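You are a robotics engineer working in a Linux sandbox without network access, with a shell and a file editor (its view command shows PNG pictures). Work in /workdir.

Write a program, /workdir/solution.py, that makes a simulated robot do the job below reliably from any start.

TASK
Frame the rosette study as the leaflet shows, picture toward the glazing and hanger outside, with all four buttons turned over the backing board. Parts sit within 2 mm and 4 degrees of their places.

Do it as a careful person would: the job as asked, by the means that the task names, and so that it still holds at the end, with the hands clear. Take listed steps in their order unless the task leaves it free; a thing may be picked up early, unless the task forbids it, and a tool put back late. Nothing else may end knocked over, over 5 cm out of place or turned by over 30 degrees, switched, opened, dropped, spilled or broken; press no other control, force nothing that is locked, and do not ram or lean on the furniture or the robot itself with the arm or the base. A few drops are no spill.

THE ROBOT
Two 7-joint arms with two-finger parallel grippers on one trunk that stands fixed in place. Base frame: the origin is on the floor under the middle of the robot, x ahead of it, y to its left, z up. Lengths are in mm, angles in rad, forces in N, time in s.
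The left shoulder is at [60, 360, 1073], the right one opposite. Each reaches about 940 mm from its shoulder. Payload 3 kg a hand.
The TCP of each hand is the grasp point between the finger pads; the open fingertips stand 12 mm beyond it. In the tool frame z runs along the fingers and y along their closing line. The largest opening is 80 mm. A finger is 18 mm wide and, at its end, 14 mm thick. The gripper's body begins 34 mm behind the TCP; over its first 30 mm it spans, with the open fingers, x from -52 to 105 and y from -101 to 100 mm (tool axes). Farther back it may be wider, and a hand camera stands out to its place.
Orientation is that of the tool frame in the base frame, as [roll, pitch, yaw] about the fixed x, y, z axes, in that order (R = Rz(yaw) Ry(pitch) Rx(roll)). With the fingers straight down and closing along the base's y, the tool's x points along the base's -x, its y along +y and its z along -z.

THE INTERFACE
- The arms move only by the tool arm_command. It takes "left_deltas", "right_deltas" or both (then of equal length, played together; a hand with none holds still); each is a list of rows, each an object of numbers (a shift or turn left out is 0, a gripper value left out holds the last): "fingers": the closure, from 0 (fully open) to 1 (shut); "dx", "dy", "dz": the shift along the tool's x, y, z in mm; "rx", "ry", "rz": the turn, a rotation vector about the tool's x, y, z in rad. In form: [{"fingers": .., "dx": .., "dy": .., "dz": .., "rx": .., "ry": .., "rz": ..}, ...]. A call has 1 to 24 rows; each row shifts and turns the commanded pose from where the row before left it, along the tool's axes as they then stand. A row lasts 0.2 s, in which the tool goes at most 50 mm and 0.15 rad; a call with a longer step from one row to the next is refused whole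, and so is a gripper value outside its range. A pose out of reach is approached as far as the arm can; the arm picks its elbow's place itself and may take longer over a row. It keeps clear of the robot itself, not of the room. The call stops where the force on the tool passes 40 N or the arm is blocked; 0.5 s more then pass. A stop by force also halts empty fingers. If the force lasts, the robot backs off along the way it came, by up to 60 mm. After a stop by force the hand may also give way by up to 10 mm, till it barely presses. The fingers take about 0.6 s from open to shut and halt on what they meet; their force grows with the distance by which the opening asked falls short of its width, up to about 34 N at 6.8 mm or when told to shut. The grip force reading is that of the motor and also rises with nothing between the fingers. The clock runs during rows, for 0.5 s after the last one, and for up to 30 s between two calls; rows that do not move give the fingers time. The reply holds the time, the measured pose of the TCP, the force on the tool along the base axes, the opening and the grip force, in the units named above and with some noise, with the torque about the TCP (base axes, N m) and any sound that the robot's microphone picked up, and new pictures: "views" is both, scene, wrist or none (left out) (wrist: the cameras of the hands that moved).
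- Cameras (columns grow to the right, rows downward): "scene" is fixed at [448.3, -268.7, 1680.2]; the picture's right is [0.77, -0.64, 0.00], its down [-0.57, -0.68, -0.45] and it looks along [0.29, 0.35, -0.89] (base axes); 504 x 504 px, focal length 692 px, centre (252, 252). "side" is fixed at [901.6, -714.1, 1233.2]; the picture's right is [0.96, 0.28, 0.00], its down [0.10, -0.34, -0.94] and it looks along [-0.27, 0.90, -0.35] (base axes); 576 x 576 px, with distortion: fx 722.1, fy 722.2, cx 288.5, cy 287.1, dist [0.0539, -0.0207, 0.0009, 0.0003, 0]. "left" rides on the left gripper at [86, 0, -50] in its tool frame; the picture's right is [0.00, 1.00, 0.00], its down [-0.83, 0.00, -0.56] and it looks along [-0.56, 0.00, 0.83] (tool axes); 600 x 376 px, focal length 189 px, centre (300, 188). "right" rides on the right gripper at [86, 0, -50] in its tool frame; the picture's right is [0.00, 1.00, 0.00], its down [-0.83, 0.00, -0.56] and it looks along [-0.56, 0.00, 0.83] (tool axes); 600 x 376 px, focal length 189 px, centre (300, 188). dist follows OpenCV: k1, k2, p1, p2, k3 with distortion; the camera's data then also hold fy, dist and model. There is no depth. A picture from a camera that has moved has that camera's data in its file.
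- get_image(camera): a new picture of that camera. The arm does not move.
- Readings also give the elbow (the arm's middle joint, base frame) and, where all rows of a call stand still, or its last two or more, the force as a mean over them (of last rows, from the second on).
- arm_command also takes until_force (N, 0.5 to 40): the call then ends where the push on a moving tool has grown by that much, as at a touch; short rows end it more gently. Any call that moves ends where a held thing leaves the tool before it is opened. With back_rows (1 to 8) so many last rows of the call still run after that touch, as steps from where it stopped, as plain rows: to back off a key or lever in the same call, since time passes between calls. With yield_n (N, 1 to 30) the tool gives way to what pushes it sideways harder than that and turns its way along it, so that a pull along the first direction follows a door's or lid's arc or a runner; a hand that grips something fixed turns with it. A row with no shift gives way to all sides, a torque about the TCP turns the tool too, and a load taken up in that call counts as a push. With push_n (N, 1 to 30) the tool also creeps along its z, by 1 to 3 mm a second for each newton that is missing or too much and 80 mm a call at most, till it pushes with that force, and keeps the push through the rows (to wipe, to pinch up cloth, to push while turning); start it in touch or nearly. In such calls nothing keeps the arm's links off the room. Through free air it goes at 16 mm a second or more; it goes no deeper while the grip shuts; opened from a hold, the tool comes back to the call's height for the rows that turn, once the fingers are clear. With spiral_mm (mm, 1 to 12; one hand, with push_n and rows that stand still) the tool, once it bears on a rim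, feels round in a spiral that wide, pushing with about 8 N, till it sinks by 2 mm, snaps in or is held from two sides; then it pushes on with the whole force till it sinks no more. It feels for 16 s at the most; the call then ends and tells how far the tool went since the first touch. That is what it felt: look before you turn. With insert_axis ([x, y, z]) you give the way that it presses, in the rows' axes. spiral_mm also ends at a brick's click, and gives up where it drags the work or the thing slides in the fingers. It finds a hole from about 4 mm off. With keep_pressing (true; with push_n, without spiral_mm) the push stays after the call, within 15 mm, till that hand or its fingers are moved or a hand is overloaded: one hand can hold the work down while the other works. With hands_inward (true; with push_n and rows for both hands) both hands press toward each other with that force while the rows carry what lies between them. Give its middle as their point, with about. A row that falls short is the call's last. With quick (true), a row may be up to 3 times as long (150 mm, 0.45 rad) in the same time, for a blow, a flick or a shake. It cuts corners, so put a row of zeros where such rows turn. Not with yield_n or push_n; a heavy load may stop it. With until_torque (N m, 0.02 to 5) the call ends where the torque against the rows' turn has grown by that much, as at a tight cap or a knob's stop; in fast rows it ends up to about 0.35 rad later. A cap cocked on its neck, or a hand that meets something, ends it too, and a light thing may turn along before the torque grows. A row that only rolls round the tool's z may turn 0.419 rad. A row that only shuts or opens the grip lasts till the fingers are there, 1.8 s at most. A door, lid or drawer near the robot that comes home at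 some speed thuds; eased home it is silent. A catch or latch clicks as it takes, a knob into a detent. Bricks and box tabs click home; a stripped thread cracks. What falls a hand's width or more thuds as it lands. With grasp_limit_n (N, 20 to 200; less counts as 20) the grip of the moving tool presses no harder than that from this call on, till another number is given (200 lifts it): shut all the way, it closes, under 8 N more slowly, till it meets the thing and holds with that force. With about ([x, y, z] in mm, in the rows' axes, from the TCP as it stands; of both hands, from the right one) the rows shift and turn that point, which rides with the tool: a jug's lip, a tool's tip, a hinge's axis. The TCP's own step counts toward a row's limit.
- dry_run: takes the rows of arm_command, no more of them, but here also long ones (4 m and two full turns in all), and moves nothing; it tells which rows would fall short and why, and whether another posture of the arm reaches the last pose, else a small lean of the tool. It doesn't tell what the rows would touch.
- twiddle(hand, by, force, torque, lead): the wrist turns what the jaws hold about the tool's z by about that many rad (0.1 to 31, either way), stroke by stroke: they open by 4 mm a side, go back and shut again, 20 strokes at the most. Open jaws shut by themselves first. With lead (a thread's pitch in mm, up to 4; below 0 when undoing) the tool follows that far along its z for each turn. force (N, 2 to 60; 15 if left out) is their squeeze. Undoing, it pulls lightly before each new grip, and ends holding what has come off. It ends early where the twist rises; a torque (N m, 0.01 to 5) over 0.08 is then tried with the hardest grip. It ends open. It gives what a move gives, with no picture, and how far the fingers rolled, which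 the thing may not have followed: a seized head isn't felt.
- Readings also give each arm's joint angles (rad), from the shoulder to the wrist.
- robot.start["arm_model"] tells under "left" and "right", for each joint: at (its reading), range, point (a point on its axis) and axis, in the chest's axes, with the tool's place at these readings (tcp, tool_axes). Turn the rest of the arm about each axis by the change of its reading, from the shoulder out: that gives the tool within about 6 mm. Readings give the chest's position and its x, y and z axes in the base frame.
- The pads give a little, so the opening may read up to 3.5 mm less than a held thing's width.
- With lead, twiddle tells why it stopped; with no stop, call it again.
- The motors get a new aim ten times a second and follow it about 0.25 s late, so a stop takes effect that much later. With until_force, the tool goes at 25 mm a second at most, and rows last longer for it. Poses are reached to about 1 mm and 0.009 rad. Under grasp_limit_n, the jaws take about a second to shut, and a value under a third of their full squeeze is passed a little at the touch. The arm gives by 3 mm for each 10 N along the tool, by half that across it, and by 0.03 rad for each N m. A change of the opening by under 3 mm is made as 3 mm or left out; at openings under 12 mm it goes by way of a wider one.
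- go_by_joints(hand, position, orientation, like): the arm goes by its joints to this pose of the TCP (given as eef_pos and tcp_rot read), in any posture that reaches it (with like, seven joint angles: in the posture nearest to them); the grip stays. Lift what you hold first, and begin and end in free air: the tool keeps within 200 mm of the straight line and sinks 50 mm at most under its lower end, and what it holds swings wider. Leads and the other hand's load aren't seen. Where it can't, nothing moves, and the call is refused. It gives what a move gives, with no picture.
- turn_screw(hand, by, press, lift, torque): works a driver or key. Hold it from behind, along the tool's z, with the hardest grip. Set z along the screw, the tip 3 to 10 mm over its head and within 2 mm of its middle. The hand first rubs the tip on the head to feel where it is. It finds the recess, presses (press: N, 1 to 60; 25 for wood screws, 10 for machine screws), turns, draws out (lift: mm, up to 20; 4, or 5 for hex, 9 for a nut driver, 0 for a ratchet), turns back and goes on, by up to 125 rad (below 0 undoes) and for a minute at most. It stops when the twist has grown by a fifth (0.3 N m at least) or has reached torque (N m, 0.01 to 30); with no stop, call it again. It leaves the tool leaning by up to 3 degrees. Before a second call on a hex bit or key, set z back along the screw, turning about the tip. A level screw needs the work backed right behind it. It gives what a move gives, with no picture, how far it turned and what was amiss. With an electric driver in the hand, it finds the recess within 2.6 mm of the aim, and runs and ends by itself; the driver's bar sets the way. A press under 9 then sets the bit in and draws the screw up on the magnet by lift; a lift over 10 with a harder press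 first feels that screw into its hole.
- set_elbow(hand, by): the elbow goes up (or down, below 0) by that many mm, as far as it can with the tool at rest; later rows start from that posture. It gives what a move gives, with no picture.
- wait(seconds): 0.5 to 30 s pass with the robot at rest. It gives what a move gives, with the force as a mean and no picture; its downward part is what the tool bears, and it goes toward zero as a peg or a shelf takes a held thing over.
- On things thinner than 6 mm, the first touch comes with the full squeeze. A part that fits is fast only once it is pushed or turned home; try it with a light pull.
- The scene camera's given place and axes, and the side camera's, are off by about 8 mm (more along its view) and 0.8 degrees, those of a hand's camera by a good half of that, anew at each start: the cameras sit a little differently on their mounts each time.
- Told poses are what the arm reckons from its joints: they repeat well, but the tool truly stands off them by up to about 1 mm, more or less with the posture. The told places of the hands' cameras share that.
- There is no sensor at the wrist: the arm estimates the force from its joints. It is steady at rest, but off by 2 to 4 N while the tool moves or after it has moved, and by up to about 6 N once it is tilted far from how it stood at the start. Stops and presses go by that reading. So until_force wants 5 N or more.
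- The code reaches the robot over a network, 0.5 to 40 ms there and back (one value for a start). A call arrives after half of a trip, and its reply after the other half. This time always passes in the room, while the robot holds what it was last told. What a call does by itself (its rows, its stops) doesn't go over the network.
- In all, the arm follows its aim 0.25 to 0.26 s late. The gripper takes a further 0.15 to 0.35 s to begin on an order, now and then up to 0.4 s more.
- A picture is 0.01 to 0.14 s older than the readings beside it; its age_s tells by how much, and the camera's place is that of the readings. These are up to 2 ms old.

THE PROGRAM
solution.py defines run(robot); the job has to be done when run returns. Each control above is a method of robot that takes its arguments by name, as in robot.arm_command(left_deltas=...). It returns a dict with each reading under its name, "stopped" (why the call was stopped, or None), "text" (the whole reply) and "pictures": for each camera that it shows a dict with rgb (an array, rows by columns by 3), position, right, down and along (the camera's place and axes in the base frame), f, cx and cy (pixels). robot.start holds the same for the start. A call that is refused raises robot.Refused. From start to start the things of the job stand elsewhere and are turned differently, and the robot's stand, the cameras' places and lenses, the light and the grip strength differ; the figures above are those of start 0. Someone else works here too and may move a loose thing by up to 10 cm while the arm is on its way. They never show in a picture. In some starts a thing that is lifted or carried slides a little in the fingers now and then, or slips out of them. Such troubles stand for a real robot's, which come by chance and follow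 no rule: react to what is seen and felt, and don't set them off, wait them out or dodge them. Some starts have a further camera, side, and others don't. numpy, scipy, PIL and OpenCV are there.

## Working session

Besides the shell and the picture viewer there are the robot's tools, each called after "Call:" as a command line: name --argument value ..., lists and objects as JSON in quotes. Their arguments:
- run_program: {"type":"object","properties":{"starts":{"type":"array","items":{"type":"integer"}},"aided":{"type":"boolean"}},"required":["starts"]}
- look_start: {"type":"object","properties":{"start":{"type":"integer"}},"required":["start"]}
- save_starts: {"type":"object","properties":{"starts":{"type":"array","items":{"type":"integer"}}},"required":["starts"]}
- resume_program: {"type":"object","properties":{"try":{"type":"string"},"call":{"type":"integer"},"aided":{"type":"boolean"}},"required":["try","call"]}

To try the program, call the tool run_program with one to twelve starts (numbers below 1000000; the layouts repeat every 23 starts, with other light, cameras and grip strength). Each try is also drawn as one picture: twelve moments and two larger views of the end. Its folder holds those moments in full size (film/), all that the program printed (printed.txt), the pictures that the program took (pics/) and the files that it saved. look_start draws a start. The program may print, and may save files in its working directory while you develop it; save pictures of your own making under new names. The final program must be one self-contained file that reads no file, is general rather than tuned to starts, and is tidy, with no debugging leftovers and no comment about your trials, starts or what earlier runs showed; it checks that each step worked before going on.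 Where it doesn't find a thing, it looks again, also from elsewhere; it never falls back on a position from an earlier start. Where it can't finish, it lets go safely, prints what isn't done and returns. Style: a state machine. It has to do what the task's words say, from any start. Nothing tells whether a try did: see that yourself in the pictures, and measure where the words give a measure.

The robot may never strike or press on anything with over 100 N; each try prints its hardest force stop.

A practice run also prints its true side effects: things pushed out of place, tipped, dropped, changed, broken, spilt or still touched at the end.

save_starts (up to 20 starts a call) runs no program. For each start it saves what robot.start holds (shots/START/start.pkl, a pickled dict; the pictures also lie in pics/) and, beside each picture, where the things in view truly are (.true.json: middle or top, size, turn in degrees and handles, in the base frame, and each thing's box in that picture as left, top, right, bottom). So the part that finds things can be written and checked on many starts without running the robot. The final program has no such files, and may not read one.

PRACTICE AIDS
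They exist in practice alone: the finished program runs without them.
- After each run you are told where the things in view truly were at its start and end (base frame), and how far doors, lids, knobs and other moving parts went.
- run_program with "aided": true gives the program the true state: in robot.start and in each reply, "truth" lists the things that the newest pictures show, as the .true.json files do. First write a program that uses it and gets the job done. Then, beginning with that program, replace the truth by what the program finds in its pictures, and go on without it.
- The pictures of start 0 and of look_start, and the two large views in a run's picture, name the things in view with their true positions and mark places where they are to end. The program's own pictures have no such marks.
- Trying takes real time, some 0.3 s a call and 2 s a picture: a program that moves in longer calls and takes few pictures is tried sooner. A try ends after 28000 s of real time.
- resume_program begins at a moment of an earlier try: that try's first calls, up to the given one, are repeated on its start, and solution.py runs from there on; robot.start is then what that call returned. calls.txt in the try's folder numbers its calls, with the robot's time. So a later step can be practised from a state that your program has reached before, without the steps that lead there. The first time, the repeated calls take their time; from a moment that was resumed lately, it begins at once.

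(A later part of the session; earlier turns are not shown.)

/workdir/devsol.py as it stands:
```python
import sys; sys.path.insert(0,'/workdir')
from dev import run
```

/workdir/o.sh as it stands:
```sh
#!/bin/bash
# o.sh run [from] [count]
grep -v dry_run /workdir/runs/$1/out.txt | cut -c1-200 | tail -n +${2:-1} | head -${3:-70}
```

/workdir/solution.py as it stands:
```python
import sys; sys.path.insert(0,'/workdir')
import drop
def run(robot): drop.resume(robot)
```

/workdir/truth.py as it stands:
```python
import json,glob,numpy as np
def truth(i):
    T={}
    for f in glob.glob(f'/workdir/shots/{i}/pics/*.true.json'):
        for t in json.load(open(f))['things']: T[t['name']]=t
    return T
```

```bash
cd /workdir && for r in 019_start28 020_start24 021_start14 022_start21; do echo == $r; ./o.sh $r 1 200 | grep -v -e RECOVER -e 'SEEK' -e 'see ' -e CARRY -e LOWER -e 'trim left'| cut -c1-150; done
```

```text
== 019_start28
[  7    62] NOTE fallen 0.86 [ 487.1 -198.3  783. ] yaw -154 tilt 15 true [487.0, -199.0, 783.0] yaw -154.0 tilt 15 z [760.0, 806.0]
[ 12    68] NOTE fallen 0.92 [ 487.1 -198.3  782.8] yaw -154 tilt 15 true [487.0, -199.0, 783.0] yaw -154.0 tilt 15 z [760.0, 806.0]
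[ 12    68] TIP_UP glazing pane right u28 g0 h180 up180 bite(25, 12)
[ 17    81]   touch short 1.4 True [2.8, 0.1, 1.2]
[ 19    84] NOTE fallen 0.33 [ 485.  -215.5  812.6] yaw -151 tilt 32 true [490.0, -208.0, 779.0] yaw -154.0 tilt 0 z [778.0, 780.0]
[ 19    84] PRINT tip_up: the glazing pane didn't come up
[ 26    94] NOTE fallen 0.88 [ 489.4 -207.8  781. ] yaw -154 tilt 0 true [490.0, -208.0, 779.0] yaw -154.0 tilt 0 z [778.0, 780.0]
[ 31   101] NOTE fallen 0.90 [ 489.7 -208.   780.1] yaw -154 tilt 0 true [490.0, -208.0, 779.0] yaw -154.0 tilt 0 z [778.0, 780.0]
[ 31   101] TIP_UP glazing pane right u28 g0 h180 up0 bite(3, -0.5)
[ 36   114]   touch short 1.7 False [2.9, -0.6, 1.6]
[ 38   118] NOTE fallen 0.42 [ 471.  -200.7  826. ] yaw 28 tilt 48 true [489.0, -208.0, 779.0] yaw -154.0 tilt 0 z [778.0, 780.0]
[ 41   123] PRINT tip_up: the fingers shut to 0.0 mm, which isn't the glazing pane
[ 48   129] NOTE fallen 0.85 [ 491.5 -212.3  771.7] yaw -155 tilt 2 true [489.0, -208.0, 779.0] yaw -154.0 tilt 0 z [778.0, 780.0]
[ 48   129] NOTE unwind right [-1.78, 0.148, 2.11, 2.519, -0.204, 0.707, 0.586]
[ 55   141] NOTE fallen 0.90 [ 489.6 -207.8  779.8] yaw -154 tilt 0 true [489.0, -208.0, 779.0] yaw -154.0 tilt 0 z [778.0, 780.0]
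[ 55   141] TIP_UP glazing pane right u28 g0 h180 up0 bite(3, -0.5)
[ 60   154]   touch short 2.3 True [2.4, -0.6, 0.5]
[ 62   159] NOTE fallen 0.40 [ 469.9 -200.7  826.9] yaw 28 tilt 48 true [489.0, -207.0, 779.0] yaw -155.0 tilt 0 z [778.0, 781.0]
[ 62   159] PRINT tip_up: the glazing pane didn't come up
[ 68   164] NOTE fallen 0.84 [ 488.7 -206.6  780.5] yaw -155 tilt 0 true [489.0, -207.0, 779.0] yaw -155.0 tilt 0 z [778.0, 781.0]
[ 73   171] NOTE fallen 0.91 [ 488.9 -206.8  780. ] yaw -155 tilt 0 true [489.0, -207.0, 779.0] yaw -155.0 tilt 0 z [778.0, 781.0]
[ 73   171] TIP_UP glazing pane right u28 g15 h180 up0 bite(3, -0.5)
[ 78   184]   touch short 1.9 True [-0.5, 2.0, 0.8]
[ 80   188] NOTE fallen 0.42 [ 480.5 -201.2  804.4] yaw 15 tilt 52 true [489.0, -207.0, 779.0] yaw -155.0 tilt 0 z [778.0, 780.0]
[ 83   193] PRINT tip_up: the fingers shut to 0.0 mm, which isn't the glazing pane
[ 90   199] NOTE fallen 0.84 [ 488.7 -206.5  780.4] yaw -155 tilt 0 true [489.0, -207.0, 779.0] yaw -155.0 tilt 0 z [778.0, 780.0]
[ 95   205] NOTE fallen 0.89 [ 488.9 -206.9  779.8] yaw -155 tilt 0 true [489.0, -207.0, 779.0] yaw -155.0 tilt 0 z [778.0, 780.0]
[ 95   205] TIP_UP glazing pane right u28 g15 h180 up0 bite(3, -0.5)
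[100   218]   touch short 1.9 False [1.0, -0.3, 5.3]
[102   223] NOTE fallen 0.53 [ 482.4 -201.6  808.8] yaw 23 tilt 54 true [488.0, -206.0, 779.0] yaw -155.0 tilt 0 z [778.0, 780.0]
[105   228] PRINT tip_up: the fingers shut to 0.0 mm, which isn't the glazing pane
[105   228] real 165s cpu 26s
== 020_start24
[  7   107] NOTE fallen 0.87 [581.9 159.6 779.8] yaw -27 tilt 10 true [581.0, 159.0, 783.0] yaw -27.0 tilt 8 z [769.0, 796.0]
[ 12   113] NOTE fallen 0.85 [580.1 160.5 781.6] yaw -27 tilt 9 true [581.0, 159.0, 783.0] yaw -27.0 tilt 8 z [769.0, 796.0]
[ 12   113] TIP_UP window mount left u-28 g0 h180 up0 bite(25, 12)
[ 17   125]   touch short 22.2 True [-0.9, -0.3, 0.7]
[ 19   130] NOTE fallen 0.23 [578.3 145.  811.1] yaw 145 tilt 52 true [580.0, 159.0, 783.0] yaw -27.0 tilt 8 z [769.0, 796.0]
[ 19   130] PRINT tip_up: the window mount didn't come up
[ 25   136] NOTE fallen 0.88 [582.  159.4 779.6] yaw -27 tilt 8 true [580.0, 159.0, 783.0] yaw -27.0 tilt 8 z [769.0, 796.0]
[ 30   142] NOTE fallen 0.85 [580.  160.3 782.1] yaw -28 tilt 9 true [580.0, 159.0, 783.0] yaw -27.0 tilt 8 z [769.0, 796.0]
[ 30   142] TIP_UP window mount left u-28 g0 h180 up0 bite(25, 12)
[ 35   155]   touch short 10.6 True [-0.4, 0.9, 2.1]
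[ 37   160] NOTE fallen 0.25 [578.2 144.6 812.1] yaw 145 tilt 53 true [580.0, 158.0, 783.0] yaw -26.0 tilt 8 z [769.0, 796.0]
[ 37   160] PRINT tip_up: the window mount didn't come up
[ 43   165] NOTE fallen 0.84 [582.7 157.9 780.8] yaw -26 tilt 9 true [580.0, 158.0, 783.0] yaw -26.0 tilt 8 z [769.0, 796.0]
[ 48   171] NOTE fallen 0.84 [579.7 159.1 781.9] yaw -27 tilt 9 true [580.0, 158.0, 783.0] yaw -26.0 tilt 8 z [769.0, 796.0]
[ 48   171] TIP_UP window mount left u-28 g0 h180 up0 bite(20, 7)
[ 53   185]   touch short 3.8 True [-2.0, 0.2, 2.8]
[ 55   189] NOTE fallen 0.46 [577.6 132.1 812.7] yaw 155 tilt 45 true [574.0, 135.0, 814.0] yaw -21.0 tilt 38 z [780.0, 848.0]
[ 65   200] STAND 
[ 69   206]   touch short 1.3 True [-0.3, 1.9, 0.4]
[ 73   210]   sheet 0.65 at [603.8 155.9 814. ] true [604.0, 155.0, 814.0] yaw -43.0 tilt 131 z [769.0, 860.0]
[ 73   210]   leaning [-9.1 -4.9  4.5]
[ 80   219]   touch short 1.4 False [-3.2, 0.5, 3.5]
[ 84   223]   sheet 0.74 at [609.7 151.5 810.3] true [610.0, 150.0, 810.0] yaw -44.0 tilt 131 z [769.0, 851.0]
[ 84   223]   leaning [ 0.3 -4.6  0.2]
[ 87   231] PRESS 
[ 93   237]   touch short 4.5 True [-1.1, 0.9, 0.6]
[ 96   243]   touch short 4.8 True [-0.9, 0.1, 1.2]
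[ 98   245] real 206s cpu 23s
== 021_start14
[  6   112] NOTE fallen 0.82 [606.4  48.1 780.7] yaw 37 tilt 0 true [606.0, 49.0, 779.0] yaw 37.0 tilt 180 z [778.0, 781.0]
[ 11   118] NOTE fallen 0.80 [606.3  48.2 780.4] yaw 37 tilt 0 true [606.0, 49.0, 779.0] yaw 37.0 tilt 180 z [778.0, 781.0]
[ 11   118] TIP_UP window mount right u28 g0 h180 up180 bite(20, 7)
[ 16   133]   touch short 4.9 True [-1.2, 1.3, 2.1]
[ 18   138] NOTE fallen 0.21 [587.8  68.4 797.3] yaw 37 tilt 42 true [603.0, 54.0, 779.0] yaw 36.0 tilt 180 z [778.0, 781.0]
[ 18   138] PRINT tip_up: the window mount didn't come up
[ 24   143] NOTE fallen 0.84 [603.6  52.2 780.9] yaw 36 tilt 0 true [603.0, 54.0, 779.0] yaw 36.0 tilt 180 z [778.0, 781.0]
[ 29   150] NOTE fallen 0.82 [603.6  52.4 780.5] yaw 36 tilt 0 true [603.0, 54.0, 779.0] yaw 36.0 tilt 180 z [778.0, 781.0]
[ 29   150] TIP_UP window mount right u28 g-15 h180 up180 bite(20, 7)
[ 34   164]   touch short 4.8 True [1.1, 0.5, 1.5]
[ 36   169] NOTE fallen 0.23 [587.7  54.2 807.4] yaw 39 tilt 44 true [601.0, 56.0, 779.0] yaw 35.0 tilt 180 z [778.0, 781.0]
[ 36   169] PRINT tip_up: the window mount didn't come up
[ 42   175] NOTE fallen 0.83 [601.9  55.  781.1] yaw 35 tilt 0 true [601.0, 56.0, 779.0] yaw 35.0 tilt 180 z [778.0, 781.0]
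[ 47   181] NOTE fallen 0.82 [601.9  55.2 780.6] yaw 35 tilt 0 true [601.0, 56.0, 779.0] yaw 35.0 tilt 180 z [778.0, 781.0]
[ 47   181] TIP_UP window mount right u28 g0 h180 up0 bite(25, 12)
[ 52   195]   touch short 1.9 True [0.4, -1.3, -0.3]
[ 54   199] NOTE fallen 0.19 [618.3  34.5 797.1] yaw -146 tilt 44 true [608.0, 45.0, 779.0] yaw 32.0 tilt 180 z [778.0, 781.0]
[ 54   199] PRINT tip_up: the window mount didn't come up
[ 61   210] NOTE fallen 0.82 [608.2  43.9 780.9] yaw 32 tilt 0 true [608.0, 45.0, 779.0] yaw 32.0 tilt 180 z [778.0, 781.0]
[ 66   216] NOTE fallen 0.81 [608.2  44.1 780.4] yaw 32 tilt 0 true [608.0, 45.0, 779.0] yaw 32.0 tilt 180 z [778.0, 781.0]
[ 66   216] CALIBRATE 
[ 81   240]   mounting [1.7 0.6 0.4 0.2 0.3 0.7] [0.91, 0.83, 0.92, 0.92] [654.7  23.2 778. ] true [656.0, 22.0, 769.0] yaw 52.0 tilt 0 z [760.0, 778.
[ 81   240] TIP_UP window mount left u-28 g15 h180 up0 bite(25, 12)
[ 87   260]   touch short 1.7 True [0.7, 0.4, -1.1]
[ 89   264] NOTE fallen 0.48 [626.3  19.8 800.5] yaw -147 tilt 34 true [630.0, 23.0, 804.0] yaw 31.0 tilt 148 z [769.0, 838.0]
[ 96   276] STAND 
[ 98   281]   touch short 3.4 True [0.9, 0.9, 0.3]
[102   285]   sheet 0.56 at [664.5   5.7 808.9] true [666.0, 5.0, 810.0] yaw -125.0 tilt 49 z [769.0, 851.0]
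[102   285]   leaning [-0.  -4.7  0.1]
[105   293] PRESS 
[111   300]   touch short 2.3 False [-2.0, 0.5, 4.8]
[114   306]   touch short 2.1 False [-1.9, 2.2, 5.5]
[116   308] real 266s cpu 42s
== 022_start21
[  7   107] NOTE fallen 0.85 [564.8 119.4 781.6] yaw -17 tilt 3 true [564.0, 119.0, 783.0] yaw -17.0 tilt 6 z [774.0, 792.0]
[ 12   113] NOTE fallen 0.81 [562.9 120.1 782.9] yaw -17 tilt 5 true [564.0, 119.0, 783.0] yaw -17.0 tilt 6 z [774.0, 792.0]
[ 12   113] TIP_UP window mount left u56 g15 h0 up180 bite(25, 12)
[ 17   128]   touch short 3.5 True [-0.7, -1.4, 2.1]
[ 19   133] NOTE fallen 0.32 [562.5 130.1 816.8] yaw -24 tilt 33 true [570.0, 130.0, 780.0] yaw -26.0 tilt 1 z [777.0, 784.0]
[ 19   133] PRINT tip_up: the window mount didn't come up
[ 25   138] NOTE fallen 0.86 [572.2 129.6 777.5] yaw -26 tilt 1 true [570.0, 130.0, 780.0] yaw -26.0 tilt 1 z [777.0, 784.0]
[ 30   145] NOTE fallen 0.84 [569.3 131.1 780. ] yaw -26 tilt 1 true [570.0, 130.0, 780.0] yaw -26.0 tilt 1 z [777.0, 784.0]
[ 30   145] TIP_UP window mount left u42 g0 h0 up180 bite(25, 12)
[ 35   159]   touch short 2.8 True [-0.1, -0.5, 1.7]
[ 37   164] NOTE fallen 0.25 [581.3 149.4 804.2] yaw -33 tilt 42 true [579.0, 141.0, 780.0] yaw -32.0 tilt 1 z [777.0, 784.0]
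[ 37   164] PRINT tip_up: the window mount didn't come up
[ 43   170] NOTE fallen 0.83 [578.  141.7 779.8] yaw -32 tilt 1 true [579.0, 141.0, 780.0] yaw -32.0 tilt 1 z [777.0, 784.0]
[ 48   176] NOTE fallen 0.84 [577.9 141.6 780.2] yaw -32 tilt 1 true [579.0, 141.0, 780.0] yaw -32.0 tilt 1 z [777.0, 784.0]
[ 48   176] TIP_UP window mount left u42 g0 h0 up180 bite(25, 12)
[ 53   190]   touch short 2.6 True [0.2, -2.6, 0.4]
[ 55   195] NOTE fallen 0.22 [587.7 141.3 820.5] yaw -44 tilt 30 true [588.0, 148.0, 785.0] yaw -40.0 tilt 8 z [771.0, 799.0]
[ 55   195] PRINT tip_up: the window mount didn't come up
[ 61   201] NOTE fallen 0.84 [587.7 149.1 784.5] yaw -40 tilt 8 true [588.0, 148.0, 785.0] yaw -40.0 tilt 8 z [771.0, 799.0]
[ 66   207] NOTE fallen 0.84 [587.7 149.1 784.4] yaw -40 tilt 8 true [588.0, 148.0, 785.0] yaw -40.0 tilt 8 z [771.0, 799.0]
[ 66   207] TIP_UP window mount left u28 g0 h0 up180 bite(20, 7)
[ 71   221]   touch short 2.5 False [-0.9, -2.6, 3.8]
[ 73   224] NOTE fallen 0.40 [615.5 160.1 799.6] yaw -52 tilt 33 true [615.0, 164.0, 805.0] yaw -52.0 tilt 28 z [769.0, 841.0]
[ 83   236] STAND 
[ 87   242]   touch short 10.2 True [-0.3, -0.6, -1.7]
[ 91   247]   sheet 0.45 at [633.3 122.5 809.2] true [630.0, 124.0, 814.0] yaw -22.0 tilt 131 z [769.0, 859.0]
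[ 91   247]   leaning [ 2.9 -6.4  0.1]
[ 98   255]   touch short 3.3 True [-1.9, -0.4, 0.5]
[102   259]   sheet 0.75 at [634.8 120.1 813.3] true [635.0, 119.0, 814.0] yaw -24.0 tilt 132 z [769.0, 858.0]
[102   259]   leaning [ 5.2 -4.7  4.4]
[109   267]   touch short 2.3 True [-2.0, -0.5, -0.7]
[113   271]   sheet 0.76 at [637.9 117.1 809. ] true [638.0, 116.0, 809.0] yaw -23.0 tilt 132 z [769.0, 849.0]
[113   271]   leaning [-0.6 -3.2  0.1]
[116   279] PRESS 
[122   285]   touch short 3.2 True [0.3, 0.4, 2.2]
[125   291]   touch short 3.2 True [-0.3, -1.3, 0.8]
[127   293] real 284s cpu 33s
```

```bash
cd /workdir && cat mont.py; ls runs/019_start28 runs/020_start24 | tr '\n' ' '
```

```text
import sys, cv2, numpy as np
def mont(files,out,cols=2,s=1.6):
    ims=[]
    for f in files:
        im=cv2.imread(f) if isinstance(f,str) else f
        im=cv2.resize(im,None,fx=s,fy=s,interpolation=cv2.INTER_CUBIC)
        if isinstance(f,str): cv2.putText(im,f.split('/')[-1],(5,20),0,0.6,(0,255,255),2)
        ims.append(im)
    H=max(i.shape[0] for i in ims); W=max(i.shape[1] for i in ims)
    ims=[cv2.copyMakeBorder(i,0,H-i.shape[0],0,W-i.shape[1],0) for i in ims]
    while len(ims)%cols: ims.append(np.zeros_like(ims[0]))
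    cv2.imwrite(out,np.vstack([np.hstack(ims[i:i+cols]) for i in range(0,len(ims),cols)]))
if __name__=='__main__':
    mont(sys.argv[4:],sys.argv[1],int(sys.argv[2]),float(sys.argv[3]))
runs/019_start28: calls.txt d007.jpg d012.jpg d019.jpg d026.jpg d031.jpg d038.jpg d048.jpg d055.jpg d062.jpg d068.jpg d073.jpg d080.jpg d090.jpg d095.jpg d102.jpg film film.png joints.pkl log.pkl out.txt pics printed.txt solution.py  runs/020_start24: calls.txt d007.jpg d012.jpg d019.jpg d025.jpg d030.jpg d037.jpg d043.jpg d048.jpg d055.jpg d062.jpg d065.jpg d073.jpg d084.jpg d091.jpg film film.png joints.pkl log.pkl out.txt pics printed.txt solution.py 
```

```bash
cd /workdir && cat t4.py | head -50; time python3 t4.py $(seq 0 22) 2>&1 | cut -c1-260; cp devsol.py solution.py
```

```text
import pickle,time,sys,types
from dbg import *
from truth import truth
np.set_printoptions(precision=0,suppress=True,linewidth=170)
def desc(p,pl):
    c=f'{p.cost(pl.scene):.1f}'
    if isinstance(p,P.SheetPlan): return f"{p.arm.side[0]}{'+' if p.grip[0,3]>0 else '-'}g{np.degrees(np.arcsin(p.grip[1,0])):.0f}h{p.hinge//180}({c})"
    if isinstance(p,P.ButtonPlan): return f"{p.arm.side[0]}B{p.index}({c})"
    return f"DRAG {p.thing.name[-5:]} {p.arm.side[0]} {(P.spot(p.goal)-P.spot(p.thing.pose))[:2]} h{P.spot(p.handle)[:2]} t{np.degrees(np.arccos(-p.handle[2,2])):.0f}({c})"
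ims=[]
for i in map(int,sys.argv[1:]):
    s=pickle.load(open(f'shots/{i}/start.pkl','rb')); rb=types.SimpleNamespace(start=s); t0=time.time()
    arms=[P.Arm(rb,h) for h in('right','left')]; sc=P.Scene()
    views=[P.View(c,s['pictures'][c],None,arms[0].blockers(c)+arms[1].blockers(c)) for c in('scene','left','right')]
    hint=views[0].on_level(views[0].centre[None],760)[0]
    TP=true_poses(truth(i)); out=[]
    for th in sc.things:
        sc.survey(th,views,hint,450)
        if th.name in TP: out.append(f'{P.length(err(th.pose,TP[th.name])[:2]):.0f}'); th.pose=TP[th.name]
    for v in views: sc.table.add(v,sc.solid())
    im=cv2.cvtColor(cv2.resize((128+np.sign(sc.table.evidence)*60).astype('u1'),None,fx=3,fy=3,interpolation=0),8)
    def draw(th,col):
        for b in th.placed().corners().reshape(-1,8,3): cv2.polylines(im,[cv2.convexHull(((b[:,:2]-sc.table.ORIGIN)[:,::-1]*.3+1).astype('i4'))],True,col)
    for th in sc.things: draw(th,(0,0,255))
    pl=P.Planner(sc,arms); home=sc.rack.pose; t0=time.time()
    while 1:
        n=4-len(sc.frame.sheets)
        if n: f,things=pl.sheet_plans,(sc.rack,sc.frame)
        elif (n:=len(sc.frame.open_buttons())): f,things=pl.button_plans,(sc.frame,)
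        else: break
        p=pl.first_plan(f,n,things)
        if not p: out.append('FAIL'); break
        out.append(desc(p,pl)); pl.working=p.arm
        if isinstance(p,P.SheetPlan): sc.rack.sheets.remove(p.sheet); sc.frame.sheets.append(p.sheet); sc.frame.way_round=p.hinge
        elif isinstance(p,P.ButtonPlan): sc.frame.turned[p.index]=90
        else: p.thing.pose=p.goal; draw(p.thing,(255,0,0))
    if sc.rack.pose is not home:
        p=pl.drag_plan(sc.rack,home); out.append(desc(p,pl) if p else 'NOBACK')
    print(i,*out,f'{time.time()-t0:.0f}s',flush=True); ims.append(im[::-1,::-1].copy())
import mont; mont.mont(ims,'v/a.jpg',5,.8)
0 3 2 19 l-g-15h0(1.0) DRAG  rack r [-28.  28.] h[-40. -73.] t15(0.7) l-g-15h0(0.7) l-g-15h0(0.9) l-g-15h0(1.2) lB1(0.0) lB2(0.1) lB3(0.3) DRAG frame l [-16. -58.] h[ 0. 53.] t0(0.4) lB0(0.0) DRAG  rack r [ 28. -28.] h[-40. -44.] t15(0.7) 6s
1 7 6 5 l-g0h0(0.2) l-g0h0(0.3) l-g0h0(0.4) l-g0h0(0.6) lB2(0.0) lB3(0.2) DRAG frame l [-19.  -5.] h[ -0. -53.] t0(0.3) lB1(0.2) lB0(0.3) 1s
2 15 10 25 r-g0h1(0.0) r-g0h1(0.1) r-g0h1(0.1) r-g0h1(0.3) rB2(0.0) rB3(0.3) rB0(0.3) DRAG frame r [-14. -14.] h[ -0. -53.] t0(0.1) rB1(0.5) 1s
3 12 10 8 r-g-15h1(0.6) r-g-15h1(0.7) r-g-15h1(1.0) DRAG  rack r [-10. -17.] h[ 40. -72.] t30(0.5) r-g-15h1(1.2) rB3(0.0) rB0(0.1) rB1(1.0) DRAG frame r [-28. -28.] h[75.  0.] t0(0.1) rB2(0.6) DRAG  rack r [10. 17.] h[ 40. -72.] t30(0.5) 3s
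4 12 12 13 r+g15h1(1.0) DRAG  rack r [-100.    0.] h[-40. -73.] t15(0.5) r-g0h1(1.0) r-g0h1(0.9) r+g15h1(1.2) rB0(0.0) rB1(0.3) lB3(0.6) DRAG frame l [-35.  20.] h[75.  0.] t0(0.3) lB2(0.3) DRAG  rack r [100.   0.] h[-40. -73.] t15(0.2) 7s
5 3 5 16 r+g0h0(0.1) r+g0h0(0.1) r+g0h0(0.1) r+g0h0(0.1) rB3(0.1) rB0(0.2) rB1(0.5) DRAG frame r [-19.  -5.] h[75.  0.] t0(0.5) rB2(0.5) 1s
6 4 4 12 r-g0h0(0.1) r-g0h0(0.2) r-g-15h0(0.3) r-g-15h0(0.5) rB2(0.0) rB1(0.0) rB0(0.2) lB3(0.5) 1s
7 6 9 3 r-g0h1(0.2) r-g0h1(0.6) r-g0h1(1.0) DRAG  rack r [-35. -20.] h[-40. -73.] t0(0.2) r-g0h1(0.9) rB0(0.0) rB1(0.1) rB2(0.2) rB3(1.1) DRAG  rack r [35. 20.] h[-40. -73.] t0(0.2) 3s
8 1 2 9 DRAG frame r [-14.  14.] h[-13.  66.] t0(0.0) r-g0h0(0.2) r-g0h0(0.3) r-g0h0(0.4) r-g-15h0(0.6) rB1(0.0) rB2(0.3) DRAG frame r [-35. -20.] h[-75.   0.] t0(0.1) rB3(0.0) rB0(0.3) 26s
9 15 15 l-g0h0(0.3) l-g-15h0(0.7) l-g-15h0(1.0) DRAG  rack l [-17.  10.] h[-40. -73.] t15(0.1) l-g-15h0(1.1) lB3(0.0) lB2(0.3) lB1(0.6) DRAG frame l [-35.  20.] h[ -0. -53.] t0(0.2) lB0(0.2) DRAG  rack l [ 17. -10.] h[-40. -73.] t15(0.1) 4s
10 4 2 4 r-g0h1(0.1) r-g0h1(0.1) r-g0h1(0.1) r-g0h1(0.1) rB2(0.0) rB0(0.1) rB3(0.2) DRAG frame r [-35.  20.] h[ -0. -53.] t0(0.5) rB1(0.1) 1s
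11 2 2 5 r+g0h0(0.2) r+g0h0(0.1) r+g0h0(0.1) r+g0h0(0.1) rB3(0.1) rB1(0.1) rB0(0.2) DRAG frame r [-40.   0.] h[75.  0.] t0(0.4) rB2(0.6) 1s
12 8 11 7 r-g0h0(0.7) r-g0h0(1.4) DRAG  rack r [-80.   0.] h[ 40. -44.] t15(0.7) r-g0h0(0.8) r-g0h0(1.2) rB2(0.0) rB3(0.3) DRAG frame r [-39. -10.] h[ -0. -53.] t0(0.2) rB0(0.3) rB1(0.4) DRAG  rack r [80.  0.] h[-40. -73.] t0(0.3) 7s
13 7 20 14 r-g-15h1(0.5) r-g-15h1(0.9) r-g-15h1(1.2) l-g-15h1(1.4) lB3(0.0) lB0(0.4) lB1(0.7) DRAG frame l [-39. -10.] h[ 0. 53.] t0(0.4) lB2(0.4) 1s
14 12 12 13 r-g-15h0(0.9) r-g-15h0(1.0) r-g-15h0(1.2) r-g-15h0(0.9) rB1(0.0) rB2(0.0) DRAG frame r [-60.   0.] h[ 0. 53.] t0(0.3) rB3(0.0) rB0(0.3) 1s
15 4 14 4 l-g-15h0(0.6) l-g-15h0(1.0) DRAG  rack l [-39.  10.] h[-40. -72.] t30(0.1) l-g-15h0(0.8) l-g-15h0(1.2) lB3(0.0) lB2(0.0) lB1(0.0) DRAG frame l [-20. -35.] h[-75.   0.] t0(0.4) lB0(0.1) DRAG  rack l [ 39. -10.] h[-40. -72.] t30(0.1) 6s
16 13 13 26 r+g0h0(0.1) r+g0h0(0.1) r+g0h0(0.1) r+g0h0(0.1) rB0(0.0) rB3(0.0) rB1(0.3) rB2(0.3) 0s
17 2 3 2 l-g-15h1(1.0) l-g-15h1(1.2) l-g-15h1(1.3) l-g-15h1(1.6) lB2(0.0) lB1(0.0) lB0(0.1) lB3(0.5) 0s
18 21 22 19 r-g0h1(0.1) r-g0h1(0.1) r-g0h1(0.1) r-g0h1(0.3) rB0(0.0) rB1(0.0) DRAG frame r [-58. -16.] h[ 0. 53.] t0(0.4) rB2(0.0) rB3(0.1) 1s
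19 7 3 9 r-g0h1(0.2) r-g0h1(0.2) r-g0h1(0.2) r-g0h1(0.2) rB2(0.1) rB0(0.2) rB3(0.3) DRAG frame l [-35.  20.] h[ -0. -53.] t0(0.5) lB1(0.5) 1s
20 17 3 8 r-g-15h1(0.7) r-g-15h1(1.1) r-g-15h1(1.5) DRAG  rack r [-35. -20.] h[-40. -73.] t15(0.1) r-g-15h1(1.3) rB0(0.0) rB2(0.1) rB3(0.2) DRAG frame r [-35. -20.] h[ -0. -53.] t0(0.1) rB1(0.2) DRAG  rack r [35. 20.] h[-40. -73.] t15(0.1) 2s
21 1 14 1 l-g-15h1(0.8) l-g-15h1(1.1) l-g-15h1(1.4) DRAG  rack l [-19.   5.] h[-40. -72.] t30(0.6) l-g-15h1(1.5) lB0(0.0) lB1(0.2) lB2(0.7) lB3(0.7) DRAG  rack l [19. -5.] h[-40. -72.] t30(0.6) 2s
22 5 11 8 l-g-15h0(1.3) DRAG frame l [-52. -30.] h[ 13. -66.] t0(0.4) r+g-15h0(0.9) r+g-15h0(1.0) r+g-15h0(1.3) rB0(0.1) rB3(0.4) lB1(0.3) lB2(0.3) 8s
real	6m45.733s
user	6m52.980s
sys	0m16.060s
```

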